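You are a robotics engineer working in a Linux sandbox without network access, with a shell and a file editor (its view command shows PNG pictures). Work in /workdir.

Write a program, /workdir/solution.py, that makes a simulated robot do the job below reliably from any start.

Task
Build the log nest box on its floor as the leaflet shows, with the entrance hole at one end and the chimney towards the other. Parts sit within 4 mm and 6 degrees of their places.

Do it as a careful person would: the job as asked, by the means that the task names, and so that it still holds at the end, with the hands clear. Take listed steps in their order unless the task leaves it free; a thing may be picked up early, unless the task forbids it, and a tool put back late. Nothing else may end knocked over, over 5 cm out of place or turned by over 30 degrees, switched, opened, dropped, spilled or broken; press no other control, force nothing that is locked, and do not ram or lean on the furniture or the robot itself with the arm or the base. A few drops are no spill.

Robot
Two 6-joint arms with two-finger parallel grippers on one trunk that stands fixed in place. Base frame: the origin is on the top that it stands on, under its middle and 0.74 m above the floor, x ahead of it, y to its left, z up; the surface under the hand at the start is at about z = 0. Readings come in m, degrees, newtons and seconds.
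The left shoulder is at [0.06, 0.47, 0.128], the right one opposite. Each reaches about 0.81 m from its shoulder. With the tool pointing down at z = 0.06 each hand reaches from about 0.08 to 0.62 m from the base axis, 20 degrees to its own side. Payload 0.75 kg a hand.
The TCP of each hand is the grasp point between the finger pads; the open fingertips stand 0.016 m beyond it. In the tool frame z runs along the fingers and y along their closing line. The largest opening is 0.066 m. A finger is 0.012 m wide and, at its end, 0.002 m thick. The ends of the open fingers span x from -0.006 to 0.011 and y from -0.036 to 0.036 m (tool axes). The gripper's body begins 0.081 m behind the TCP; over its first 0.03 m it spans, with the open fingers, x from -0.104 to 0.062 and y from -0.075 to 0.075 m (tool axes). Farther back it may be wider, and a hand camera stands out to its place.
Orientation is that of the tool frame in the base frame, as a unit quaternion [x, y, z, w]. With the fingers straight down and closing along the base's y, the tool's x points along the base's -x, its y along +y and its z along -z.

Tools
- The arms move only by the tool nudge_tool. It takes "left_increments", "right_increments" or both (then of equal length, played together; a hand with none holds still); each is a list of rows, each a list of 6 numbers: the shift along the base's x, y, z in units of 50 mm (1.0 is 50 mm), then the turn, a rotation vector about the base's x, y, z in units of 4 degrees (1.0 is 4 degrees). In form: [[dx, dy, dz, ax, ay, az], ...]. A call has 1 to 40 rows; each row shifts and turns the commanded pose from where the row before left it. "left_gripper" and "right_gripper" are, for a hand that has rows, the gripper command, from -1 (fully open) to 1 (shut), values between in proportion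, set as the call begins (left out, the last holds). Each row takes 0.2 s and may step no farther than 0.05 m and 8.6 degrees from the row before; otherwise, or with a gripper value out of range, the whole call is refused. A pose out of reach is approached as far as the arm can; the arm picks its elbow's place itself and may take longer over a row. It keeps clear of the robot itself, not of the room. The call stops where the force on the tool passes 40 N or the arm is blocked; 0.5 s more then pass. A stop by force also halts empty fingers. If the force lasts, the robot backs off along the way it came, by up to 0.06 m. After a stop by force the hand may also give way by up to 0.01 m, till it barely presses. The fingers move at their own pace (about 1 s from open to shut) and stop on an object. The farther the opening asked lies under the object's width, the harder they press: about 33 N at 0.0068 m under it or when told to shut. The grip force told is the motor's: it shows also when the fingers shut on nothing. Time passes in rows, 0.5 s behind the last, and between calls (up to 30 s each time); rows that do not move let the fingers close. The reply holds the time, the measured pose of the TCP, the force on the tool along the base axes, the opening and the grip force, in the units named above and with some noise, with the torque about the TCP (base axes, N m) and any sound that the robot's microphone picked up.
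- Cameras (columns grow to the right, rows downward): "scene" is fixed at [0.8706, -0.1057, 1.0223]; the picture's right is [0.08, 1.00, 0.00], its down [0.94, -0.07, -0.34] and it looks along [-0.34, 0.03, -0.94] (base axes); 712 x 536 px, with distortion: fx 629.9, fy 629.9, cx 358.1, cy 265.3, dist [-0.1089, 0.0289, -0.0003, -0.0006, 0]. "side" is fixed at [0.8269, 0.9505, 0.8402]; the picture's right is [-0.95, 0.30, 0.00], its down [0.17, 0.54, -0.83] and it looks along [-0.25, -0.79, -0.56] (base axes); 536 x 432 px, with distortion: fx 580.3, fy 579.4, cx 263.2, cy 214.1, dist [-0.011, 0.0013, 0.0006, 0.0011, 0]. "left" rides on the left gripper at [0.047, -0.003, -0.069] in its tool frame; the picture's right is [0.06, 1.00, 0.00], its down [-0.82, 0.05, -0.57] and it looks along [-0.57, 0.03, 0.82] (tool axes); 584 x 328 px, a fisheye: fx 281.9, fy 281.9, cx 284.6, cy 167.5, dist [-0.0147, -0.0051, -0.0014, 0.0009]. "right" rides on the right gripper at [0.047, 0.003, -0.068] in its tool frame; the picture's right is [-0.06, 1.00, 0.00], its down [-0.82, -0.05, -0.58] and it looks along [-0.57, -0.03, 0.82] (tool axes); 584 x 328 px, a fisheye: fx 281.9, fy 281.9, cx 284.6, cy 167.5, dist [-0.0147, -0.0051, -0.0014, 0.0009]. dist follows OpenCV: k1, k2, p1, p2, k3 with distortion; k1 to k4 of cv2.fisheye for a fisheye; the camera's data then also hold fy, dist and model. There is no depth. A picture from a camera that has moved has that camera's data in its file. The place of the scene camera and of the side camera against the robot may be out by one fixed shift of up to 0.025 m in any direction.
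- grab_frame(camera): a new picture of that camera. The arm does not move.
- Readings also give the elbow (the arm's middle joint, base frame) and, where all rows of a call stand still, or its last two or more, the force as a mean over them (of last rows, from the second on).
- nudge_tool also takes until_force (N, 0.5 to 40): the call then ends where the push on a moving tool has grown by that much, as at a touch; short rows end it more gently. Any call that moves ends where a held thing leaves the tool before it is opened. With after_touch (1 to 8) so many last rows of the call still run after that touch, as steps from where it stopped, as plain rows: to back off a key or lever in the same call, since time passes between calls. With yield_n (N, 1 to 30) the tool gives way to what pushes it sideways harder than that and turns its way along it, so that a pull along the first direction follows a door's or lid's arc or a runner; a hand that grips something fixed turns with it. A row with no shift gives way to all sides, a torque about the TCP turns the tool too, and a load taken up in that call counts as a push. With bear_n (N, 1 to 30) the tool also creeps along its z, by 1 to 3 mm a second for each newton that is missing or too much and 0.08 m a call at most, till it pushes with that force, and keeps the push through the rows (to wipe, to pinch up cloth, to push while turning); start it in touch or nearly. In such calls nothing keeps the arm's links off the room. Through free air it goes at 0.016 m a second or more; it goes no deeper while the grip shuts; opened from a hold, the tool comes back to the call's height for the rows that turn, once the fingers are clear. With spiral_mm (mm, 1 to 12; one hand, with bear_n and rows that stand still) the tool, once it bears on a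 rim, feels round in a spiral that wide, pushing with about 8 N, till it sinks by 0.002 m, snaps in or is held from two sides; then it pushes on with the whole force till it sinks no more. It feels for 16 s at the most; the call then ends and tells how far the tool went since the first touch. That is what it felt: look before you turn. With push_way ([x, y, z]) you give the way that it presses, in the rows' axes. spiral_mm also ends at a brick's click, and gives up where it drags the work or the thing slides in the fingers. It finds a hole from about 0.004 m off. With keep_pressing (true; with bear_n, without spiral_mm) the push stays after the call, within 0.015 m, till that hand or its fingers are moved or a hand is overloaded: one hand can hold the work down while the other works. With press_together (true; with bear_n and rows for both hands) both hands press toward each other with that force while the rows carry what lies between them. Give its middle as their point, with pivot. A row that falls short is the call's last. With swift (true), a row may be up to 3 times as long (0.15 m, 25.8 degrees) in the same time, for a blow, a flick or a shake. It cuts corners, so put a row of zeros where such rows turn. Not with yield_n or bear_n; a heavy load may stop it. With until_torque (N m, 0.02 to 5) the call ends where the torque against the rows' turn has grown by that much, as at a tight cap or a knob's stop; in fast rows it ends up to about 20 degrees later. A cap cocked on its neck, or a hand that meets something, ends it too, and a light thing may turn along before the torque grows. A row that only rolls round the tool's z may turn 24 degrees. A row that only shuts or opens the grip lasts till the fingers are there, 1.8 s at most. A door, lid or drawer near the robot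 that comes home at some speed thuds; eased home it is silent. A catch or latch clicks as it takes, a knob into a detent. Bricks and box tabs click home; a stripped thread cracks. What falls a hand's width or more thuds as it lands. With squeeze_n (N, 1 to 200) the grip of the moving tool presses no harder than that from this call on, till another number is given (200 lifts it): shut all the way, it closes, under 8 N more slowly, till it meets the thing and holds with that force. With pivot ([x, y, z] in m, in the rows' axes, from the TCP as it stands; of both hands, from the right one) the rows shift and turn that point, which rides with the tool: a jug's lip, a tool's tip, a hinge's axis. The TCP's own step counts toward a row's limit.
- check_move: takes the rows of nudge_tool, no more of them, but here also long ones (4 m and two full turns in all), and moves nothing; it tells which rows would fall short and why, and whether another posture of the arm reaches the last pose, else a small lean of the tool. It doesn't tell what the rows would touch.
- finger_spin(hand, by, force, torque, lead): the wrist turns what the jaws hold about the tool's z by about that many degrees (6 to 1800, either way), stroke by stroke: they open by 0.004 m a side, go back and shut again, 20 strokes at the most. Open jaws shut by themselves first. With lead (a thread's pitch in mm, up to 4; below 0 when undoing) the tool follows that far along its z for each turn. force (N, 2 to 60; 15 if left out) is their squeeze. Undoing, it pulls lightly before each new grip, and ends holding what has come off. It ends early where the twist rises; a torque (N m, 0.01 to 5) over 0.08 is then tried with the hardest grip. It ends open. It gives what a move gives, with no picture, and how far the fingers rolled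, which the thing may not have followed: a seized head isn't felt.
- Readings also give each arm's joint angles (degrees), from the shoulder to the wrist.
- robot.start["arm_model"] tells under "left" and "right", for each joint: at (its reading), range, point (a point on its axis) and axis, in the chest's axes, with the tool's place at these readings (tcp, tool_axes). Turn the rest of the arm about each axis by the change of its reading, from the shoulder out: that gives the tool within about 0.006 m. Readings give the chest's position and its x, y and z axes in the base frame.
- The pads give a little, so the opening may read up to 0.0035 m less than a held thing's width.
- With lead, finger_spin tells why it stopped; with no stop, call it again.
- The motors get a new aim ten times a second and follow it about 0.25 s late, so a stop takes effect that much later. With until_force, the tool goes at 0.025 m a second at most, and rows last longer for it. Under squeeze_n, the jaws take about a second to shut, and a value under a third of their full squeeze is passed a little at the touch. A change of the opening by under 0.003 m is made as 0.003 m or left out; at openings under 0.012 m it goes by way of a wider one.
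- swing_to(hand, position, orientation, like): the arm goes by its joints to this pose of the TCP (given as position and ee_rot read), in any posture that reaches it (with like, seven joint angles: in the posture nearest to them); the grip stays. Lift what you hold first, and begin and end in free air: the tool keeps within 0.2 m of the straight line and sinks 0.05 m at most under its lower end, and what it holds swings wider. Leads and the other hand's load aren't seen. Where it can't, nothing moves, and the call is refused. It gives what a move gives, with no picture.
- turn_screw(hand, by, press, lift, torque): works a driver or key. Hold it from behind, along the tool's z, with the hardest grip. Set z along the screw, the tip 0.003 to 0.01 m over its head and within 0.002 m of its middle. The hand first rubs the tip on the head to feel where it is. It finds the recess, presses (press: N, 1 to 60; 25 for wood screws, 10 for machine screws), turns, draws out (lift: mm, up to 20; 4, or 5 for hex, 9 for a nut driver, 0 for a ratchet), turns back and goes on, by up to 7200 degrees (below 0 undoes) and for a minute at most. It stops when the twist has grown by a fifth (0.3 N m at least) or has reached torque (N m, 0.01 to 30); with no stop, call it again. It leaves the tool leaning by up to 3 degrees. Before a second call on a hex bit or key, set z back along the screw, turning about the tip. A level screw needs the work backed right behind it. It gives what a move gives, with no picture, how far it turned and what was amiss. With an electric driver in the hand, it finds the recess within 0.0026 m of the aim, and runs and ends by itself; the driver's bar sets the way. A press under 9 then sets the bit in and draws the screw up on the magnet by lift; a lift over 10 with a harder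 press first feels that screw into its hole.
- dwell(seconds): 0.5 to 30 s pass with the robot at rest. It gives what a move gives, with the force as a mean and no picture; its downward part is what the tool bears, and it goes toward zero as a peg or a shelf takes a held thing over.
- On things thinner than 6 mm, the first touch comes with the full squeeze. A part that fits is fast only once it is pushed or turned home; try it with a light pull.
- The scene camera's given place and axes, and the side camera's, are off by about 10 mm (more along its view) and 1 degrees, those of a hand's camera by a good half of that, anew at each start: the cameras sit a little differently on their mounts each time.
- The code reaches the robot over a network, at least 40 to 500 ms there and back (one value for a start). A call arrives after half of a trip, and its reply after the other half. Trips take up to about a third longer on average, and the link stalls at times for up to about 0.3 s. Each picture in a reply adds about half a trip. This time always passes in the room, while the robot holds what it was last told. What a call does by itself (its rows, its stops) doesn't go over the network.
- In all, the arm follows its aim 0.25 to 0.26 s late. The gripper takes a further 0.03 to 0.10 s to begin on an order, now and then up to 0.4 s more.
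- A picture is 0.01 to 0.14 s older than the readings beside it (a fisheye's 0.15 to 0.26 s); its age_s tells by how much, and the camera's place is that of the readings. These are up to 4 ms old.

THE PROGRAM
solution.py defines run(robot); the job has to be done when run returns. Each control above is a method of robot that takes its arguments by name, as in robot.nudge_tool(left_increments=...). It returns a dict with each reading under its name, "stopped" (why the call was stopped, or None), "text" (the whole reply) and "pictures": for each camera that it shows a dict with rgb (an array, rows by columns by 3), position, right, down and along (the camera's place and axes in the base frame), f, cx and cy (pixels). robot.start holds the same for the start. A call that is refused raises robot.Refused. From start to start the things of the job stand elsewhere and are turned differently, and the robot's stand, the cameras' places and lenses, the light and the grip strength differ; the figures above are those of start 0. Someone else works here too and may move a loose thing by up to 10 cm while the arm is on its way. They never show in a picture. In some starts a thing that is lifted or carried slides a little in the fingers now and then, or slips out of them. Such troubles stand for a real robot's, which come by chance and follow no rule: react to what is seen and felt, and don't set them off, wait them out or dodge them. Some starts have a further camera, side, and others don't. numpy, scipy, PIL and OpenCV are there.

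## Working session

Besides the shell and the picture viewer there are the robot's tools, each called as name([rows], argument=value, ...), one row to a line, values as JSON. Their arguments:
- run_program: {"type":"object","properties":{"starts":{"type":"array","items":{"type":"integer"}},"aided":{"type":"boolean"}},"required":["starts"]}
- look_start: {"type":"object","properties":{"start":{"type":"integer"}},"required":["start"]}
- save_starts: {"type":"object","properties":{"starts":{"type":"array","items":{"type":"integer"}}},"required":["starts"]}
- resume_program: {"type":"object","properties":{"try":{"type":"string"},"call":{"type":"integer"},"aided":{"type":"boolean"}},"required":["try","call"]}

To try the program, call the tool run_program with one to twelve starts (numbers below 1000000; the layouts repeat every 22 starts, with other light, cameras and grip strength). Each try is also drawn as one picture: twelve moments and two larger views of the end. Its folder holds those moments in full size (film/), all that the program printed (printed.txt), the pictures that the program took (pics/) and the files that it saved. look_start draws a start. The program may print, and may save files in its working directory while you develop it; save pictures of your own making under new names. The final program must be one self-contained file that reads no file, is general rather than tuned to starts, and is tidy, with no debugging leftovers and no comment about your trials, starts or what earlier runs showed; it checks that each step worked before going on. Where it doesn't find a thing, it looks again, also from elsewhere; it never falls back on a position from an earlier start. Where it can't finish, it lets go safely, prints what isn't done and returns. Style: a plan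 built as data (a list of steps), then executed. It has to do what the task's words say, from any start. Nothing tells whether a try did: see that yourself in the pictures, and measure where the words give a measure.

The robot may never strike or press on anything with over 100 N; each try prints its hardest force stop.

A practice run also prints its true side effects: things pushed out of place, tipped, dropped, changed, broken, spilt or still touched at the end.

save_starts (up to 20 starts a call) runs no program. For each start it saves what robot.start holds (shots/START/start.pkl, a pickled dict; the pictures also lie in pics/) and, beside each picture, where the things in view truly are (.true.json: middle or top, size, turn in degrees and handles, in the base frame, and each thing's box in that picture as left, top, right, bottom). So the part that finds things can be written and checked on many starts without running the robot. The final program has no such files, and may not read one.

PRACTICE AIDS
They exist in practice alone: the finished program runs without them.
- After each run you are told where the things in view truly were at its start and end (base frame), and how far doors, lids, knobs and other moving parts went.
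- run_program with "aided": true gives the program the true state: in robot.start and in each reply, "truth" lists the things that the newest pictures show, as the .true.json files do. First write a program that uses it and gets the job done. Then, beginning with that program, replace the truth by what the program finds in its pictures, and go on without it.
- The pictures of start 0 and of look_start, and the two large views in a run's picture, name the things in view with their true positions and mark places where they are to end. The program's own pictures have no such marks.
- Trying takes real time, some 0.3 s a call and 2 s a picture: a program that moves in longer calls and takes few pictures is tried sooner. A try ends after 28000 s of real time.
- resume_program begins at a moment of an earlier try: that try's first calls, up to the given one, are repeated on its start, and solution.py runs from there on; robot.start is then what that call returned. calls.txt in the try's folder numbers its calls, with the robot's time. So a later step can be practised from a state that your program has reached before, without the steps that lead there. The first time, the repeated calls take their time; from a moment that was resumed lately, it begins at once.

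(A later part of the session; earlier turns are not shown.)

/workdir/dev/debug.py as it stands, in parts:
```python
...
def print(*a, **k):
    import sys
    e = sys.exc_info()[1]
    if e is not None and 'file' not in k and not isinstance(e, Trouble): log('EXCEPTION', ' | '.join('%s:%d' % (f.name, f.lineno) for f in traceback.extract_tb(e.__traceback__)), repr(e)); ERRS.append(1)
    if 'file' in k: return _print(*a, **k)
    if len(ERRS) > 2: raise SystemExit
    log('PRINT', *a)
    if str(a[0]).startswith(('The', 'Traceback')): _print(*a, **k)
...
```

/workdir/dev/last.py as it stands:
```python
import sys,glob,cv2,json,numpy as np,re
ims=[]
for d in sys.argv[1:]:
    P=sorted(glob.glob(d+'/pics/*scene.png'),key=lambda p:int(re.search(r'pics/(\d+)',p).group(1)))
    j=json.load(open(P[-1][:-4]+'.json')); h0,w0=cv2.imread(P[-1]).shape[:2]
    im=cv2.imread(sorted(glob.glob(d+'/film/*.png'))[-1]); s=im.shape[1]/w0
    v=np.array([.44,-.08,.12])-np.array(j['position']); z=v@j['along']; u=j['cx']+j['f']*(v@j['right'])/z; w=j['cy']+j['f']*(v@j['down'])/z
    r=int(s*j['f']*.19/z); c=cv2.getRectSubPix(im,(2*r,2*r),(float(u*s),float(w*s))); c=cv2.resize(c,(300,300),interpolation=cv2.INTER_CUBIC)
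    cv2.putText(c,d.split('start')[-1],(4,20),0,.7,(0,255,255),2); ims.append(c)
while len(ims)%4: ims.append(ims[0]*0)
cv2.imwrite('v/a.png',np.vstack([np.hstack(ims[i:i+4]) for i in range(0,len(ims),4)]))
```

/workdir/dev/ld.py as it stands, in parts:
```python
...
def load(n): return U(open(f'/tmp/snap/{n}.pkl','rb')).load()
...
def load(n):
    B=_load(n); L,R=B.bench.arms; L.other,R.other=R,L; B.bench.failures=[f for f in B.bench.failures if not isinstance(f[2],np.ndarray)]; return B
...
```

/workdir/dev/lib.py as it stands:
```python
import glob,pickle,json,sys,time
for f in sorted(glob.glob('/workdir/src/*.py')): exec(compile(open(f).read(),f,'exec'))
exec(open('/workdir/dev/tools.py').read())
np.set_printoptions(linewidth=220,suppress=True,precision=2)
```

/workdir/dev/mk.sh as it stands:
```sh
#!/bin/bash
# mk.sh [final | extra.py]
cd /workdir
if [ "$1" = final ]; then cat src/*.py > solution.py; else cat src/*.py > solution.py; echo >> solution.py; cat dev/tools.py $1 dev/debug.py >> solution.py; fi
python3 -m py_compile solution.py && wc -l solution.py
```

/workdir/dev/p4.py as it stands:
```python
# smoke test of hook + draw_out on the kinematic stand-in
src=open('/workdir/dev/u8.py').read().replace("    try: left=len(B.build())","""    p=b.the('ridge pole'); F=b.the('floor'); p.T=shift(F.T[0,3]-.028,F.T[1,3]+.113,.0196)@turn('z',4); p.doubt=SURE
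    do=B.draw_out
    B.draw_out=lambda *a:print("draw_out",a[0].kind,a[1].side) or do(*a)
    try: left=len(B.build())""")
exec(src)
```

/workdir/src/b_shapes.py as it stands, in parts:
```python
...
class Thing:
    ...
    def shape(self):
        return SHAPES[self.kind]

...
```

```bash
cd /workdir; export OMP_NUM_THREADS=1; bash dev/mk.sh >/dev/null; FROM=10 timeout 300 python3 dev/p4.py 9 2>&1 | tail -4; bash dev/mk.sh final; awk 'length>120' solution.py | wc -l; diff dev/solution_final_038.py solution.py; cp solution.py dev/solution_final_040.py; rm -rf dev/src040; cp -r src dev/src040
```

```text
9 False ['Lroo(471,490) o0 l0 c0 w52'] 4.9s 142 205
9 False ['Lroo(435,244) o0 l0 c0 w52'] 4.7s 152 219
9 False ['Lroo(471,490) o0 l0 c0 w52'] 4.7s 162 233
9 left 3 {'pick': 16} cpu 89 sim 233
2397 solution.py
0
229,230c229,230
<         "chimney": [(STONE, block(-12.7, 12.7, -12.7, 12.7, -18.3, 18.3)),
<                     (BLACK, block(-5.2, 5.2, -5.2, 5.2, -18.4, 18.4))],
---
>         "chimney": [(STONE, block(-12.9, 12.9, -12.9, 12.9, -17.9, 17.9)),
>                     (BLACK, block(-5.2, 5.2, -5.2, 5.2, -18, 18))],
1185a1186,1188
> # How far a held thing may turn about the tool's axes between two looks, where its flat faces leave it less play.
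> WOBBLE = {"chimney": (0.4, 3, 0.4)}
> 
1264c1267
<             doubt = A @ spread((2, 0.4, 2), (2, 3, 0.8), tool[:3, :3]) @ A.T
---
>             doubt = A @ spread((2, 0.4, 2), WOBBLE.get(thing.kind, (2, 3, 0.8)), tool[:3, :3]) @ A.T
```

```bash
cd /workdir; export OMP_NUM_THREADS=1; cat dev/p4.py; (FROM=9 timeout 300 python3 dev/p4.py 9 2>&1 | tail -6 > /tmp/o9) & FROM=10 timeout 400 python3 dev/p4.py 9 2>&1 | head -6; wait; echo; cat /tmp/o9; cat dev/fake.py
```

```text
# smoke test of hook + draw_out on the kinematic stand-in
src=open('/workdir/dev/u8.py').read().replace("    try: left=len(B.build())","""    p=b.the('ridge pole'); F=b.the('floor'); p.T=shift(F.T[0,3]-.028,F.T[1,3]+.113,.0196)@turn('z',4); p.doubt=SURE
    do=B.draw_out
    B.draw_out=lambda *a:print("draw_out",a[0].kind,a[1].side) or do(*a)
    try: left=len(B.build())""")
exec(src)
9 False ['Lroo(422,259) o0 l0 c0 w52'] 5.3s 12 26
9 False ['Lroo(471,490) o0 l0 c0 w52'] 5.0s 22 40
9 False ['Lroo(435,244) o0 l0 c0 w52'] 5.1s 32 54
9 False ['Lroo(471,490) o0 l0 c0 w52'] 5.2s 42 68
9 False ['Lroo(435,244) o0 l0 c0 w52'] 4.8s 52 81
9 False ['Lroo(471,490) o0 l0 c0 w52'] 4.7s 62 95

draw_out ridge pole left
9 False [] 8.8s 10 31
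9 True ['Lrid(412,92) o-24 l40 c0 w40', 'gap19', '>Rrid(331,-65) o12 l-30 c0 w40', 'NEAR14'] 5.5s 31 87
10 True ['Lroo(422,259) o-13 l30 c0 w52', 'gap12', '>Rroo(329,0) o13 l-50 c0 w52'] 4.9s 52 150
11 True ['Lchi(642,340) o0 l0 c40 w49'] 2.5s 64 177
9 left 0 {'pick': 3, 'hand': 2, 'near14': 1} cpu 35 sim 177
# kinematic stand-in for planner tests: no pictures
exec(open('/workdir/dev/lib.py').read())
class Fake:
    class Refused(Exception): pass
    def __init__(s,n):
        s.start=pickle.load(open(f'/workdir/shots/{n}/start.pkl','rb')); s.r=dict(s.start); s.n=0; s.t=0
        s.T={h:pose(s.r[h+'_position'],Rotation.from_quat(s.r[h+'_ee_rot']).as_matrix()) for h in('left','right')}
        s.arm={h:Arm(s,h) for h in s.T}
    def nudge_tool(s,**k):
        s.n+=1
        for h in s.T:
            for row in k.get(h+'_increments',[]):
                row=np.array(row); assert np.linalg.norm(row[:3])<=1 and np.linalg.norm(row[3:])*4<=8.6; s.T[h]=moved(s.T[h],row*np.repeat([.05,4*DEG],3)); s.t+=.2
            s.r[h+'_position']=s.T[h][:3,3]; s.r[h+'_ee_rot']=Rotation.from_matrix(s.T[h][:3,:3]).as_quat()
            a=s.arm[h]; s.r[h+'_joint angles']=np.insert((a.inverse_kinematics(s.T[h])-a.zeros)*a.signs/DEG,2,0)
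            if h+'_gripper' in k: s.r[h+'_width']=.033*(1-k[h+'_gripper'])
        s.t+=.5
        return s.r
    def grab_frame(s,camera): return s.start
```

```bash
cd /workdir; grep -n FROM dev/u8.py | cut -c1-260; md5sum solution.py dev/solution_final_040.py
```

```text
54:    FROM=int(os.environ.get('FROM',0))
55:    if FROM:
58:            if st.stage<FROM:
63:    print(n,'left',left,dict(cnt),*(out if FROM else []),'cpu %.0f'%(time.time()-t),'sim',int(r.t),flush=True); return B
ab1d632a2cd8b274dcd48f79299b6dcf  solution.py
ab1d632a2cd8b274dcd48f79299b6dcf  dev/solution_final_040.py
```

run_program(starts=[231,232,233,234,235,236,237,238,239,240,241])

```text
start 231: the program ran to its end; ended at 988 s after 587 calls; force stops 0; side effects: none; picture: runs/040_start231/film.png
truly, at the start (base frame, m): nest box floor middle [0.417, -0.065, 0.027], turned 1.0 degrees; notched log middle [0.572, -0.215, 0.024], turned -180.0 degrees; notched log middle [0.572, -0.268, 0.024], turned -180.0 degrees; notched log middle [0.572, -0.321, 0.024], turned -180.0 degrees; notched log middle [0.572, -0.374, 0.024], turned -180.0 degrees; notched log middle [0.572, -0.427, 0.024], turned -180.0 degrees; notched log middle [0.572, -0.48, 0.024], turned -180.0 degrees; notched log middle [0.455, -0.295, 0.024], turned 90.0 degrees; notched log middle [0.375, -0.323, 0.024], turned -104.0 degrees; notched log middle [0.64, -0.07, 0.024], turned 90.0 degrees; notched log middle [0.585, -0.07, 0.024], turned 90.0 degrees; notched log middle [0.64, 0.13, 0.024], turned 90.0 degrees; notched log middle [0.43, 0.067, 0.024], turned -180.0 degrees; entrance gable middle [0.585, 0.13, 0.05], turned 90.0 degrees; plain gable middle [0.292, -0.377, 0.038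], turned 102.0 degrees; ridge pole middle [0.43, 0.122, 0.02], turned 90.0 degrees
truly, at the end (base frame, m): nest box floor middle [0.418, -0.065, 0.027], turned 1.0 degrees; notched log middle [0.362, -0.065, 0.054], turned -89.0 degrees; notched log middle [0.418, -0.009, 0.066], turned -179.0 degrees; notched log middle [0.475, -0.063, 0.078], turned -89.0 degrees; notched log middle [0.42, -0.121, 0.09], turned -179.0 degrees; notched log middle [0.418, -0.009, 0.09], turned -179.0 degrees; notched log middle [0.363, -0.066, 0.101], turned -88.0 degrees; notched log middle [0.419, -0.121, 0.066], turned 1.0 degrees; notched log middle [0.362, -0.066, 0.078], turned -89.0 degrees; notched log middle [0.474, -0.064, 0.054], turned 91.0 degrees; notched log middle [0.417, -0.008, 0.042], turned 1.0 degrees; notched log middle [0.475, -0.064, 0.101], turned 91.0 degrees; notched log middle [0.419, -0.12, 0.042], turned -179.0 degrees; entrance gable middle [0.42, -0.121, 0.14], turned -179.0 degrees; plain gable middle [0.417, -0.009, 0.14], turned -179.0 degrees; ridge pole middle [0.418, -0.064, 0.169], turned 1.0 degrees
Stage 2: the log is not where it was.
The nest box is built. No part is seen more than 1.8 mm beside its place.

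start 232: the program ran to its end; ended at 1051 s after 654 calls; force stops 0; side effects: none; picture: runs/040_start232/film.png
truly, at the start (base frame, m): nest box floor middle [0.44, -0.07, 0.027], turned 90.0 degrees; notched log middle [0.572, -0.215, 0.024], turned -180.0 degrees; notched log middle [0.572, -0.268, 0.024], turned -180.0 degrees; notched log middle [0.581, -0.314, 0.024], turned -174.0 degrees; notched log middle [0.572, -0.374, 0.024], turned -180.0 degrees; notched log middle [0.543, -0.419, 0.024], turned 0.0 degrees; notched log middle [0.572, -0.48, 0.024], turned -180.0 degrees; notched log middle [0.455, -0.295, 0.024], turned 90.0 degrees; notched log middle [0.403, -0.295, 0.024], turned 90.0 degrees; notched log middle [0.639, -0.099, 0.024], turned 85.0 degrees; notched log middle [0.585, -0.07, 0.024], turned 90.0 degrees; notched log middle [0.64, 0.13, 0.024], turned 90.0 degrees; notched log middle [0.43, 0.067, 0.024], turned -180.0 degrees; entrance gable middle [0.585, 0.13, 0.05], turned 90.0 degrees; plain gable middle [0.351, -0.4, 0.05], turned 100.0 degrees; ridge pole middle [0.43, 0.122, 0.02], turned 90.0 degrees
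truly, at the end (base frame, m): nest box floor middle [0.441, -0.069, 0.027], turned 90.0 degrees; notched log middle [0.441, -0.125, 0.054], turned 180.0 degrees; notched log middle [0.441, -0.125, 0.078], turned 180.0 degrees; notched log middle [0.442, -0.013, 0.078], turned 180.0 degrees; notched log middle [0.497, -0.07, 0.09], turned -90.0 degrees; notched log middle [0.385, -0.069, 0.09], turned 90.0 degrees; notched log middle [0.441, -0.125, 0.101], turned 180.0 degrees; notched log middle [0.497, -0.069, 0.066], turned 89.0 degrees; notched log middle [0.385, -0.069, 0.066], turned 90.0 degrees; notched log middle [0.442, -0.012, 0.054], turned 0.0 degrees; notched log middle [0.385, -0.069, 0.042], turned 90.0 degrees; notched log middle [0.441, -0.013, 0.101], turned 180.0 degrees; notched log middle [0.497, -0.069, 0.042], turned 90.0 degrees; entrance gable middle [0.497, -0.07, 0.14], turned 90.0 degrees; plain gable middle [0.385, -0.068, 0.14], turned 90.0 degrees; ridge pole middle [0.442, -0.069, 0.169], turned -91.0 degrees
Stage 3: the log is not where it was.
The nest box is built. No part is seen more than 3.0 mm beside its place.

start 233: the program ran to its end; ended at 1359 s after 656 calls; force stops 0; side effects: none; picture: runs/040_start233/film.png
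truly, at the start (base frame, m): nest box floor middle [0.44, -0.07, 0.027], turned 90.0 degrees; notched log middle [0.572, -0.215, 0.024], turned -180.0 degrees; notched log middle [0.572, -0.268, 0.024], turned -180.0 degrees; notched log middle [0.572, -0.321, 0.024], turned -180.0 degrees; notched log middle [0.572, -0.374, 0.024], turned -180.0 degrees; notched log middle [0.572, -0.427, 0.024], turned -180.0 degrees; notched log middle [0.572, -0.48, 0.024], turned -180.0 degrees; notched log middle [0.455, -0.295, 0.024], turned 90.0 degrees; notched log middle [0.403, -0.295, 0.024], turned 90.0 degrees; notched log middle [0.64, -0.07, 0.024], turned 90.0 degrees; notched log middle [0.585, -0.07, 0.024], turned 90.0 degrees; notched log middle [0.64, 0.13, 0.024], turned 90.0 degrees; notched log middle [0.43, 0.067, 0.024], turned -180.0 degrees; entrance gable middle [0.585, 0.13, 0.05], turned 90.0 degrees; plain gable middle [0.35, -0.295, 0.05], turned 90.0 degrees; ridge pole middle [0.43, 0.122, 0.02], turned 90.0 degrees
truly, at the end (base frame, m): nest box floor middle [0.44, -0.07, 0.027], turned 90.0 degrees; notched log middle [0.441, -0.125, 0.054], turned -180.0 degrees; notched log middle [0.441, -0.126, 0.078], turned -180.0 degrees; notched log middle [0.441, -0.014, 0.078], turned -180.0 degrees; notched log middle [0.497, -0.07, 0.09], turned -90.0 degrees; notched log middle [0.385, -0.07, 0.09], turned -90.0 degrees; notched log middle [0.442, -0.126, 0.101], turned -180.0 degrees; notched log middle [0.497, -0.069, 0.066], turned -90.0 degrees; notched log middle [0.385, -0.07, 0.066], turned 90.0 degrees; notched log middle [0.441, -0.013, 0.054], turned 0.0 degrees; notched log middle [0.385, -0.069, 0.042], turned 90.0 degrees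; notched log middle [0.441, -0.014, 0.101], turned -180.0 degrees; notched log middle [0.497, -0.069, 0.042], turned 90.0 degrees; entrance gable middle [0.497, -0.069, 0.14], turned 90.0 degrees; plain gable middle [0.385, -0.07, 0.14], turned 90.0 degrees; ridge pole middle [0.442, -0.069, 0.169], turned -89.0 degrees
Stage 5: the right arm was stopped: stopped in row 7 (right hand): the held thing left the tool; the commanded pose is now the measured one.
Stage 6: the log is not where it was.
The nest box is built. No part is seen more than 2.1 mm beside its place.

start 234: the program ran to its end; ended at 1028 s after 637 calls; force stops 0; side effects: none; picture: runs/040_start234/film.png
truly, at the start (base frame, m): nest box floor middle [0.439, -0.072, 0.027], turned 91.0 degrees; notched log middle [0.574, -0.215, 0.024], turned -179.0 degrees; notched log middle [0.575, -0.268, 0.024], turned -179.0 degrees; notched log middle [0.576, -0.321, 0.024], turned -179.0 degrees; notched log middle [0.577, -0.374, 0.024], turned -179.0 degrees; notched log middle [0.577, -0.427, 0.024], turned -179.0 degrees; notched log middle [0.578, -0.48, 0.024], turned -179.0 degrees; notched log middle [0.458, -0.297, 0.024], turned 91.0 degrees; notched log middle [0.406, -0.298, 0.024], turned 91.0 degrees; notched log middle [0.639, -0.069, 0.024], turned 91.0 degrees; notched log middle [0.584, -0.07, 0.024], turned 91.0 degrees; notched log middle [0.636, 0.131, 0.024], turned 91.0 degrees; notched log middle [0.427, 0.065, 0.024], turned -179.0 degrees; entrance gable middle [0.615, 0.324, 0.05], turned -110.0 degrees; plain gable middle [0.353, -0.299, 0.05], turned 91.0 degrees; ridge pole middle [0.426, 0.12, 0.02], turned 91.0 degrees
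truly, at the end (base frame, m): nest box floor middle [0.44, -0.072, 0.027], turned 91.0 degrees; notched log middle [0.441, -0.127, 0.054], turned -179.0 degrees; notched log middle [0.442, -0.128, 0.078], turned -179.0 degrees; notched log middle [0.497, -0.071, 0.09], turned -89.0 degrees; notched log middle [0.385, -0.073, 0.09], turned -89.0 degrees; notched log middle [0.442, -0.128, 0.101], turned -179.0 degrees; notched log middle [0.441, -0.016, 0.101], turned -179.0 degrees; notched log middle [0.496, -0.07, 0.066], turned -89.0 degrees; notched log middle [0.385, -0.073, 0.066], turned 91.0 degrees; notched log middle [0.439, -0.015, 0.054], turned -179.0 degrees; notched log middle [0.384, -0.073, 0.042], turned 91.0 degrees; notched log middle [0.44, -0.015, 0.078], turned -179.0 degrees; notched log middle [0.496, -0.071, 0.042], turned 91.0 degrees; entrance gable middle [0.498, -0.071, 0.14], turned -89.0 degrees; plain gable middle [0.385, -0.072, 0.14], turned 91.0 degrees; ridge pole middle [0.442, -0.071, 0.169], turned -89.0 degrees
The nest box is built. No part is seen more than 2.2 mm beside its place.

start 235: the program ran to its end; ended at 1225 s after 652 calls; force stops 0; side effects: none; picture: runs/040_start235/film.png
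truly, at the start (base frame, m): nest box floor middle [0.44, -0.07, 0.027], turned 90.0 degrees; notched log middle [0.572, -0.215, 0.024], turned -180.0 degrees; notched log middle [0.572, -0.268, 0.024], turned -180.0 degrees; notched log middle [0.572, -0.321, 0.024], turned -180.0 degrees; notched log middle [0.572, -0.374, 0.024], turned -180.0 degrees; notched log middle [0.572, -0.427, 0.024], turned -180.0 degrees; notched log middle [0.572, -0.48, 0.024], turned -180.0 degrees; notched log middle [0.455, -0.295, 0.024], turned 90.0 degrees; notched log middle [0.398, -0.274, 0.024], turned -86.0 degrees; notched log middle [0.64, -0.07, 0.024], turned 90.0 degrees; notched log middle [0.585, -0.07, 0.024], turned 90.0 degrees; notched log middle [0.662, 0.127, 0.024], turned 77.0 degrees; notched log middle [0.43, 0.067, 0.024], turned -180.0 degrees; entrance gable middle [0.585, 0.13, 0.05], turned 90.0 degrees; plain gable middle [0.35, -0.295, 0.05], turned 90.0 degrees; ridge pole middle [0.43, 0.122, 0.02], turned 90.0 degrees
truly, at the end (base frame, m): nest box floor middle [0.44, -0.07, 0.027], turned 90.0 degrees; notched log middle [0.441, -0.125, 0.054], turned -180.0 degrees; notched log middle [0.442, -0.125, 0.078], turned 180.0 degrees; notched log middle [0.442, -0.013, 0.078], turned 180.0 degrees; notched log middle [0.386, -0.069, 0.09], turned -90.0 degrees; notched log middle [0.442, -0.125, 0.101], turned 180.0 degrees; notched log middle [0.442, -0.013, 0.101], turned 180.0 degrees; notched log middle [0.386, -0.069, 0.066], turned 90.0 degrees; notched log middle [0.498, -0.069, 0.066], turned 90.0 degrees; notched log middle [0.441, -0.013, 0.054], turned 180.0 degrees; notched log middle [0.385, -0.069, 0.042], turned 90.0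 degrees; notched log middle [0.498, -0.07, 0.09], turned 90.0 degrees; notched log middle [0.497, -0.07, 0.042], turned 90.0 degrees; entrance gable middle [0.498, -0.069, 0.14], turned 90.0 degrees; plain gable middle [0.386, -0.068, 0.14], turned 90.0 degrees; ridge pole middle [0.442, -0.069, 0.169], turned -90.0 degrees
Stage 6: the way to the log is no longer free.
The nest box is built. No part is seen more than 1.9 mm beside its place.

start 236: the program ran to its end; ended at 1062 s after 585 calls; force stops 0; side effects: none; picture: runs/040_start236/film.png
truly, at the start (base frame, m): nest box floor middle [0.433, -0.118, 0.027], turned 90.0 degrees; notched log middle [0.565, -0.262, 0.024], turned -180.0 degrees; notched log middle [0.565, -0.315, 0.024], turned -180.0 degrees; notched log middle [0.566, -0.368, 0.024], turned -180.0 degrees; notched log middle [0.566, -0.421, 0.024], turned -180.0 degrees; notched log middle [0.566, -0.474, 0.024], turned -180.0 degrees; notched log middle [0.505, -0.528, 0.024], turned -176.0 degrees; notched log middle [0.449, -0.343, 0.024], turned 90.0 degrees; notched log middle [0.397, -0.343, 0.024], turned 90.0 degrees; notched log middle [0.633, -0.117, 0.024], turned 90.0 degrees; notched log middle [0.578, -0.117, 0.024], turned 90.0 degrees; notched log middle [0.632, 0.083, 0.024], turned 90.0 degrees; notched log middle [0.422, 0.019, 0.024], turned -180.0 degrees; entrance gable middle [0.577, 0.083, 0.05], turned 90.0 degrees; plain gable middle [0.338, -0.379, 0.05], turned 87.0 degrees; ridge pole middle [0.422, 0.074, 0.02], turned 90.0 degrees
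truly, at the end (base frame, m): nest box floor middle [0.433, -0.118, 0.027], turned 90.0 degrees; notched log middle [0.434, -0.173, 0.054], turned -180.0 degrees; notched log middle [0.434, -0.174, 0.078], turned -180.0 degrees; notched log middle [0.433, -0.062, 0.078], turned -180.0 degrees; notched log middle [0.49, -0.117, 0.09], turned -90.0 degrees; notched log middle [0.378, -0.118, 0.09], turned -90.0 degrees; notched log middle [0.434, -0.173, 0.101], turned -180.0 degrees; notched log middle [0.489, -0.117, 0.066], turned -89.0 degrees; notched log middle [0.377, -0.118, 0.066], turned -89.0 degrees; notched log middle [0.433, -0.062, 0.054], turned 0.0 degrees; notched log middle [0.377, -0.118, 0.042], turned -90.0 degrees; notched log middle [0.434, -0.061, 0.101], turned -180.0 degrees; notched log middle [0.489, -0.117, 0.042], turned -90.0 degrees; entrance gable middle [0.49, -0.117, 0.14], turned 90.0 degrees; plain gable middle [0.378, -0.118, 0.14], turned 90.0 degrees; ridge pole middle [0.434, -0.118, 0.169], turned 90.0 degrees
Stage 2: the log is not where it was.
The nest box is built. No part is seen more than 2.1 mm beside its place.

start 237: the program ran to its end; ended at 1033 s after 673 calls; force stops 0; side effects: none; picture: runs/040_start237/film.png
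truly, at the start (base frame, m): nest box floor middle [0.437, -0.068, 0.027], turned 91.0 degrees; notched log middle [0.572, -0.211, 0.024], turned -179.0 degrees; notched log middle [0.573, -0.264, 0.024], turned -179.0 degrees; notched log middle [0.574, -0.317, 0.024], turned -179.0 degrees; notched log middle [0.575, -0.37, 0.024], turned -179.0 degrees; notched log middle [0.576, -0.423, 0.024], turned -179.0 degrees; notched log middle [0.577, -0.476, 0.024], turned -179.0 degrees; notched log middle [0.456, -0.293, 0.024], turned 91.0 degrees; notched log middle [0.404, -0.294, 0.024], turned 91.0 degrees; notched log middle [0.637, -0.064, 0.024], turned 91.0 degrees; notched log middle [0.582, -0.065, 0.024], turned 91.0 degrees; notched log middle [0.633, 0.136, 0.024], turned 91.0 degrees; notched log middle [0.424, 0.069, 0.024], turned -179.0 degrees; entrance gable middle [0.578, 0.134, 0.05], turned 91.0 degrees; plain gable middle [0.351, -0.295, 0.05], turned 91.0 degrees; ridge pole middle [0.423, 0.124, 0.02], turned 91.0 degrees
truly, at the end (base frame, m): nest box floor middle [0.437, -0.068, 0.027], turned 91.0 degrees; notched log middle [0.439, -0.124, 0.054], turned -179.0 degrees; notched log middle [0.439, -0.125, 0.078], turned -179.0 degrees; notched log middle [0.437, -0.012, 0.078], turned -179.0 degrees; notched log middle [0.494, -0.067, 0.09], turned -89.0 degrees; notched log middle [0.382, -0.069, 0.09], turned -89.0 degrees; notched log middle [0.439, -0.124, 0.101], turned -179.0 degrees; notched log middle [0.494, -0.067, 0.066], turned -89.0 degrees; notched log middle [0.382, -0.069, 0.066], turned 91.0 degrees; notched log middle [0.436, -0.012, 0.054], turned -179.0 degrees; notched log middle [0.381, -0.069, 0.042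], turned 91.0 degrees; notched log middle [0.437, -0.012, 0.101], turned -179.0 degrees; notched log middle [0.493, -0.067, 0.042], turned 91.0 degrees; entrance gable middle [0.494, -0.067, 0.14], turned 91.0 degrees; plain gable middle [0.383, -0.07, 0.14], turned 91.0 degrees; ridge pole middle [0.439, -0.069, 0.169], turned -88.0 degrees
The nest box is built. No part is seen more than 1.8 mm beside its place.

start 238: the program ran to its end; ended at 3258 s after 1178 calls; force stops 0; side effects: nest log9 on the floor; picture: runs/040_start238/film.png
truly, at the start (base frame, m): nest box floor middle [0.44, -0.07, 0.027], turned 90.0 degrees; notched log middle [0.572, -0.215, 0.024], turned 180.0 degrees; notched log middle [0.572, -0.268, 0.024], turned 180.0 degrees; notched log middle [0.572, -0.321, 0.024], turned 180.0 degrees; notched log middle [0.572, -0.374, 0.024], turned 180.0 degrees; notched log middle [0.572, -0.427, 0.024], turned 180.0 degrees; notched log middle [0.572, -0.48, 0.024], turned 180.0 degrees; notched log middle [0.455, -0.295, 0.024], turned 90.0 degrees; notched log middle [0.403, -0.295, 0.024], turned 90.0 degrees; notched log middle [0.653, -0.093, 0.024], turned -84.0 degrees; notched log middle [0.585, -0.07, 0.024], turned 90.0 degrees; notched log middle [0.64, 0.13, 0.024], turned 90.0 degrees; notched log middle [0.43, 0.067, 0.024], turned 180.0 degrees; entrance gable middle [0.585, 0.13, 0.05], turned 90.0 degrees; plain gable middle [0.35, -0.295, 0.05], turned 90.0 degrees; ridge pole middle [0.43, 0.122, 0.02], turned 90.0 degrees
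truly, at the end (base frame, m): nest box floor middle [0.44, -0.07, 0.027], turned 90.0 degrees; notched log middle [0.441, -0.126, 0.054], turned 180.0 degrees; notched log middle [0.385, -0.07, 0.066], turned -90.0 degrees; notched log middle [0.441, -0.126, 0.078], turned -180.0 degrees; notched log middle [0.441, -0.014, 0.078], turned -180.0 degrees; notched log middle [0.497, -0.069, 0.09], turned -90.0 degrees; notched log middle [0.385, -0.07, 0.09], turned -90.0 degrees; notched log middle [0.441, -0.014, 0.054], turned 180.0 degrees; notched log middle [0.497, -0.07, 0.066], turned 90.0 degrees; notched log middle [0.863, -0.153, -0.727], turned 146.0 degrees; notched log middle [0.385, -0.07, 0.042], turned 90.0 degrees; notched log middle [0.44, -0.126, 0.102], turned 0.0 degrees; notched log middle [0.496, -0.07, 0.042], turned 90.0 degrees; entrance gable middle [0.485, 0.489, 0.038], turned 150.0 degrees; plain gable middle [0.35, -0.295, 0.05], turned 90.0 degrees; ridge pole middle [0.43, 0.122, 0.02], turned 90.0 degrees
Stage 3: the right arm was stopped: stopped in row 7 (right hand): the held thing left the tool; the commanded pose is now the measured one.
Stage 5: the log is not where it was.
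Stage 7: the way to the log is no longer free.
Not done: the log of stage 7.
Not done: the entrance gable of stage 8.
Not done: the plain gable of stage 8.
Not done: the ridge pole of stage 9.
Not done: the roof of stage 10.
Not done: the chimney of stage 11.

start 239: the program ran to its end; ended at 964 s after 621 calls; force stops 0; side effects: none; picture: runs/040_start239/film.png
truly, at the start (base frame, m): nest box floor middle [0.44, -0.07, 0.027], turned 90.0 degrees; notched log middle [0.572, -0.215, 0.024], turned 180.0 degrees; notched log middle [0.608, -0.276, 0.024], turned -4.0 degrees; notched log middle [0.572, -0.321, 0.024], turned 180.0 degrees; notched log middle [0.572, -0.374, 0.024], turned 180.0 degrees; notched log middle [0.548, -0.416, 0.024], turned -5.0 degrees; notched log middle [0.572, -0.48, 0.024], turned 180.0 degrees; notched log middle [0.455, -0.295, 0.024], turned 90.0 degrees; notched log middle [0.403, -0.295, 0.024], turned 90.0 degrees; notched log middle [0.64, -0.07, 0.024], turned 90.0 degrees; notched log middle [0.587, -0.096, 0.024], turned 98.0 degrees; notched log middle [0.64, 0.13, 0.024], turned 90.0 degrees; notched log middle [0.43, 0.067, 0.024], turned 180.0 degrees; entrance gable middle [0.585, 0.13, 0.05], turned 90.0 degrees; plain gable middle [0.345, -0.273, 0.05], turned 76.0 degrees; ridge pole middle [0.43, 0.122, 0.02], turned 90.0 degrees
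truly, at the end (base frame, m): nest box floor middle [0.44, -0.07, 0.027], turned 90.0 degrees; notched log middle [0.441, -0.125, 0.054], turned -180.0 degrees; notched log middle [0.442, -0.126, 0.078], turned 0.0 degrees; notched log middle [0.441, -0.014, 0.078], turned -180.0 degrees; notched log middle [0.497, -0.07, 0.09], turned -90.0 degrees; notched log middle [0.441, -0.126, 0.101], turned 0.0 degrees; notched log middle [0.441, -0.014, 0.101], turned -180.0 degrees; notched log middle [0.497, -0.07, 0.066], turned -90.0 degrees; notched log middle [0.385, -0.07, 0.066], turned 90.0 degrees; notched log middle [0.441, -0.013, 0.054], turned -180.0 degrees; notched log middle [0.385, -0.07, 0.042], turned 90.0 degrees; notched log middle [0.385, -0.07, 0.09], turned 90.0 degrees; notched log middle [0.497, -0.07, 0.042], turned 90.0 degrees; entrance gable middle [0.498, -0.07, 0.14], turned 90.0 degrees; plain gable middle [0.385, -0.07, 0.14], turned 90.0 degrees; ridge pole middle [0.441, -0.07, 0.169], turned -90.0 degrees
The nest box is built. No part is seen more than 1.9 mm beside its place.

start 240: the program ran to its end; ended at 1042 s after 647 calls; force stops 0; side effects: none; picture: runs/040_start240/film.png
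truly, at the start (base frame, m): nest box floor middle [0.44, -0.07, 0.027], turned 90.0 degrees; notched log middle [0.572, -0.215, 0.024], turned 180.0 degrees; notched log middle [0.572, -0.268, 0.024], turned 180.0 degrees; notched log middle [0.572, -0.321, 0.024], turned 180.0 degrees; notched log middle [0.572, -0.374, 0.024], turned 180.0 degrees; notched log middle [0.589, -0.418, 0.024], turned 7.0 degrees; notched log middle [0.572, -0.48, 0.024], turned 180.0 degrees; notched log middle [0.455, -0.295, 0.024], turned 90.0 degrees; notched log middle [0.403, -0.295, 0.024], turned 90.0 degrees; notched log middle [0.64, -0.07, 0.024], turned 90.0 degrees; notched log middle [0.595, -0.098, 0.024], turned -87.0 degrees; notched log middle [0.64, 0.13, 0.024], turned 90.0 degrees; notched log middle [0.43, 0.067, 0.024], turned -180.0 degrees; entrance gable middle [0.555, 0.131, 0.05], turned -93.0 degrees; plain gable middle [0.259, -0.362, 0.011], turned -109.0 degrees; ridge pole middle [0.43, 0.122, 0.02], turned 90.0 degrees
truly, at the end (base frame, m): nest box floor middle [0.44, -0.07, 0.027], turned 90.0 degrees; notched log middle [0.44, -0.126, 0.054], turned 180.0 degrees; notched log middle [0.441, -0.126, 0.078], turned -180.0 degrees; notched log middle [0.441, -0.014, 0.078], turned 180.0 degrees; notched log middle [0.385, -0.07, 0.09], turned -90.0 degrees; notched log middle [0.44, -0.126, 0.101], turned 0.0 degrees; notched log middle [0.44, -0.014, 0.101], turned -180.0 degrees; notched log middle [0.497, -0.07, 0.066], turned -90.0 degrees; notched log middle [0.385, -0.07, 0.066], turned 90.0 degrees; notched log middle [0.441, -0.014, 0.054], turned 0.0 degrees; notched log middle [0.384, -0.069, 0.042], turned -90.0 degrees; notched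 log middle [0.497, -0.07, 0.09], turned 90.0 degrees; notched log middle [0.496, -0.07, 0.042], turned -90.0 degrees; entrance gable middle [0.496, -0.071, 0.14], turned -90.0 degrees; plain gable middle [0.384, -0.071, 0.14], turned 90.0 degrees; ridge pole middle [0.44, -0.071, 0.169], turned -90.0 degrees
Stage 6: the right arm was stopped: stopped in row 5 (right hand): the held thing left the tool; the commanded pose is now the measured one.
The nest box is built. No part is seen more than 1.6 mm beside its place.

start 241: the program ran to its end; ended at 1053 s after 614 calls; force stops 0; side effects: none; picture: runs/040_start241/film.png
truly, at the start (base frame, m): nest box floor middle [0.44, -0.07, 0.027], turned 90.0 degrees; notched log middle [0.572, -0.215, 0.024], turned 180.0 degrees; notched log middle [0.572, -0.268, 0.024], turned 180.0 degrees; notched log middle [0.572, -0.321, 0.024], turned 180.0 degrees; notched log middle [0.572, -0.374, 0.024], turned 180.0 degrees; notched log middle [0.572, -0.427, 0.024], turned 180.0 degrees; notched log middle [0.572, -0.48, 0.024], turned 180.0 degrees; notched log middle [0.455, -0.295, 0.024], turned 90.0 degrees; notched log middle [0.403, -0.295, 0.024], turned 90.0 degrees; notched log middle [0.64, -0.07, 0.024], turned 90.0 degrees; notched log middle [0.585, -0.07, 0.024], turned 90.0 degrees; notched log middle [0.64, 0.13, 0.024], turned 90.0 degrees; notched log middle [0.43, 0.067, 0.024], turned 180.0 degrees; entrance gable middle [0.585, 0.13, 0.05], turned 90.0 degrees; plain gable middle [0.35, -0.295, 0.05], turned 90.0 degrees; ridge pole middle [0.43, 0.122, 0.02], turned 90.0 degrees
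truly, at the end (base frame, m): nest box floor middle [0.44, -0.07, 0.027], turned 90.0 degrees; notched log middle [0.441, -0.126, 0.054], turned 180.0 degrees; notched log middle [0.441, -0.125, 0.078], turned 180.0 degrees; notched log middle [0.441, -0.013, 0.078], turned -180.0 degrees; notched log middle [0.497, -0.07, 0.09], turned -90.0 degrees; notched log middle [0.385, -0.07, 0.09], turned -90.0 degrees; notched log middle [0.44, -0.126, 0.101], turned -180.0 degrees; notched log middle [0.497, -0.07, 0.066], turned -90.0 degrees; notched log middle [0.385, -0.07, 0.066], turned 90.0 degrees; notched log middle [0.441, -0.014, 0.054], turned 0.0 degrees; notched log middle [0.385, -0.069, 0.042], turned 90.0 degrees; notched log middle [0.441, -0.014, 0.101], turned -180.0 degrees; notched log middle [0.497, -0.07, 0.042], turned 90.0 degrees; entrance gable middle [0.496, -0.07, 0.14], turned 90.0 degrees; plain gable middle [0.384, -0.071, 0.14], turned 90.0 degrees; ridge pole middle [0.44, -0.071, 0.169], turned -90.0 degrees
The nest box is built. No part is seen more than 1.7 mm beside its place.
```

```bash
cd /workdir; python3 dev/last.py runs/040_*; cp v/a.png v/b.png; R=runs/040_start238; grep -v -E "^[0-9]+ [0-9.]+ s (nudge_tool|grab_frame)$" $R/calls.txt | head; ls $R/film; ls $R/pics | grep png | awk -F_ '$1>=60 && $1<=200' | sort -n | tr '\n' ' '
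```

```text
00_0s.png
01_924s.png
02_1553s.png
03_1868s.png
04_2224s.png
05_2488s.png
06_2624s.png
07_2747s.png
08_2897s.png
09_3019s.png
10_3152s.png
11_3258s.png
060_right.png 061_scene.png 063_left.png 064_right.png 065_scene.png 067_left.png 068_right.png 069_scene.png 072_left.png 073_right.png 074_scene.png 075_scene.png 079_right.png 081_right.png 085_right.png 089_right.png 090_left.png 091_scene.png 093_right.png 094_left.png 095_scene.png 097_right.png 098_left.png 099_scene.png 102_right.png 103_left.png 104_scene.png 105_scene.png 107_right.png 109_right.png 114_right.png 118_right.png 119_left.png 120_scene.png 122_right.png 123_left.png 124_scene.png 126_right.png 127_left.png 128_scene.png 130_right.png 131_left.png 132_scene.png 135_right.png 136_left.png 137_scene.png 138_scene.png 140_right.png 142_right.png 150_scene.png 152_scene.png 153_side.png 155_right.png 156_scene.png 158_right.png 159_scene.png 161_right.png 163_left.png 166_right.png 168_left.png 170_right.png 171_scene.png 173_right.png 175_left.png 178_left.png 179_scene.png 181_right.png 183_left.png 186_right.png 188_right.png 189_scene.png 191_right.png 193_left.png 195_right.png 197_left.png 200_right.png 
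```

View /workdir/v/b.png

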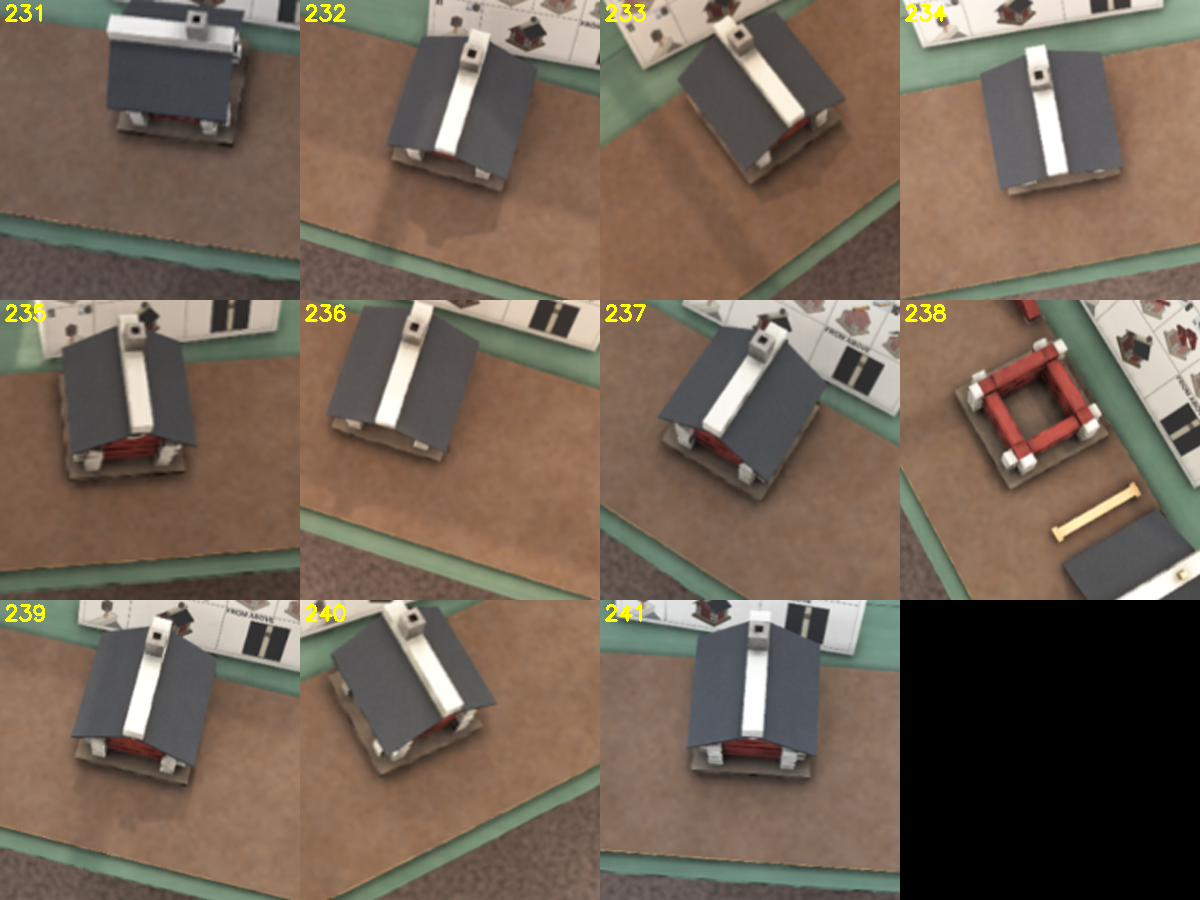

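```bash
cd /workdir; R=runs/040_start238; python3 - <<'EOF'
import cv2,numpy as np,json
R='runs/040_start238'; ims=[]
for n in '138_scene 150_scene 140_right 142_right 152_scene 153_side'.split():
    im=cv2.imread(f'{R}/pics/{n}.png'); j=json.load(open(f'{R}/pics/{n}.json')); print(n,j['position'],j['along'])
    if 'right' in n: im=im[::-1,::-1].copy()
    im=cv2.resize(im,None,fx=640/im.shape[1],fy=640/im.shape[1]); cv2.putText(im,n,(4,20),0,.6,(0,255,255),2); ims.append(im)
rows=[]
for i in range(0,6,2):
    h=max(x.shape[0] for x in ims[i:i+2]); rows.append(np.hstack([np.pad(x,((0,h-x.shape[0]),(0,0),(0,0))) for x in ims[i:i+2]]))
cv2.imwrite('v/a.png',np.vstack(rows))
EOF
sed -n 130,152p $R/calls.txt
```

```text
138_scene [0.6628, 0.111, 1.0525] [-0.1244, -0.2201, -0.9675]
150_scene [0.6628, 0.111, 1.0525] [-0.1244, -0.2201, -0.9675]
140_right [0.6359, -0.1946, 0.1213] [0.1685, 0.9431, -0.2866]
142_right [0.6393, -0.1935, 0.0951] [0.1532, 0.9415, -0.3003]
152_scene [0.6628, 0.111, 1.0525] [-0.1244, -0.2201, -0.9675]
153_side [0.9687, 0.736, 1.0272] [-0.3501, -0.6227, -0.6998]
130 274.2 s grab_frame
131 278.6 s nudge_tool
132 278.8 s grab_frame
133 282.0 s grab_frame
134 290.7 s nudge_tool
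135 290.9 s grab_frame
136 291.6 s grab_frame
137 295.8 s nudge_tool
138 296.0 s grab_frame
139 296.4 s grab_frame
140 302.8 s nudge_tool
141 303.0 s grab_frame
142 311.1 s nudge_tool
143 311.3 s grab_frame
144 317.1 s nudge_tool
145 317.2 s grab_frame
146 321.5 s nudge_tool
147 321.7 s grab_frame
148 328.9 s nudge_tool
149 329.1 s grab_frame
150 329.4 s grab_frame
151 336.3 s nudge_tool
152 336.5 s grab_frame
```

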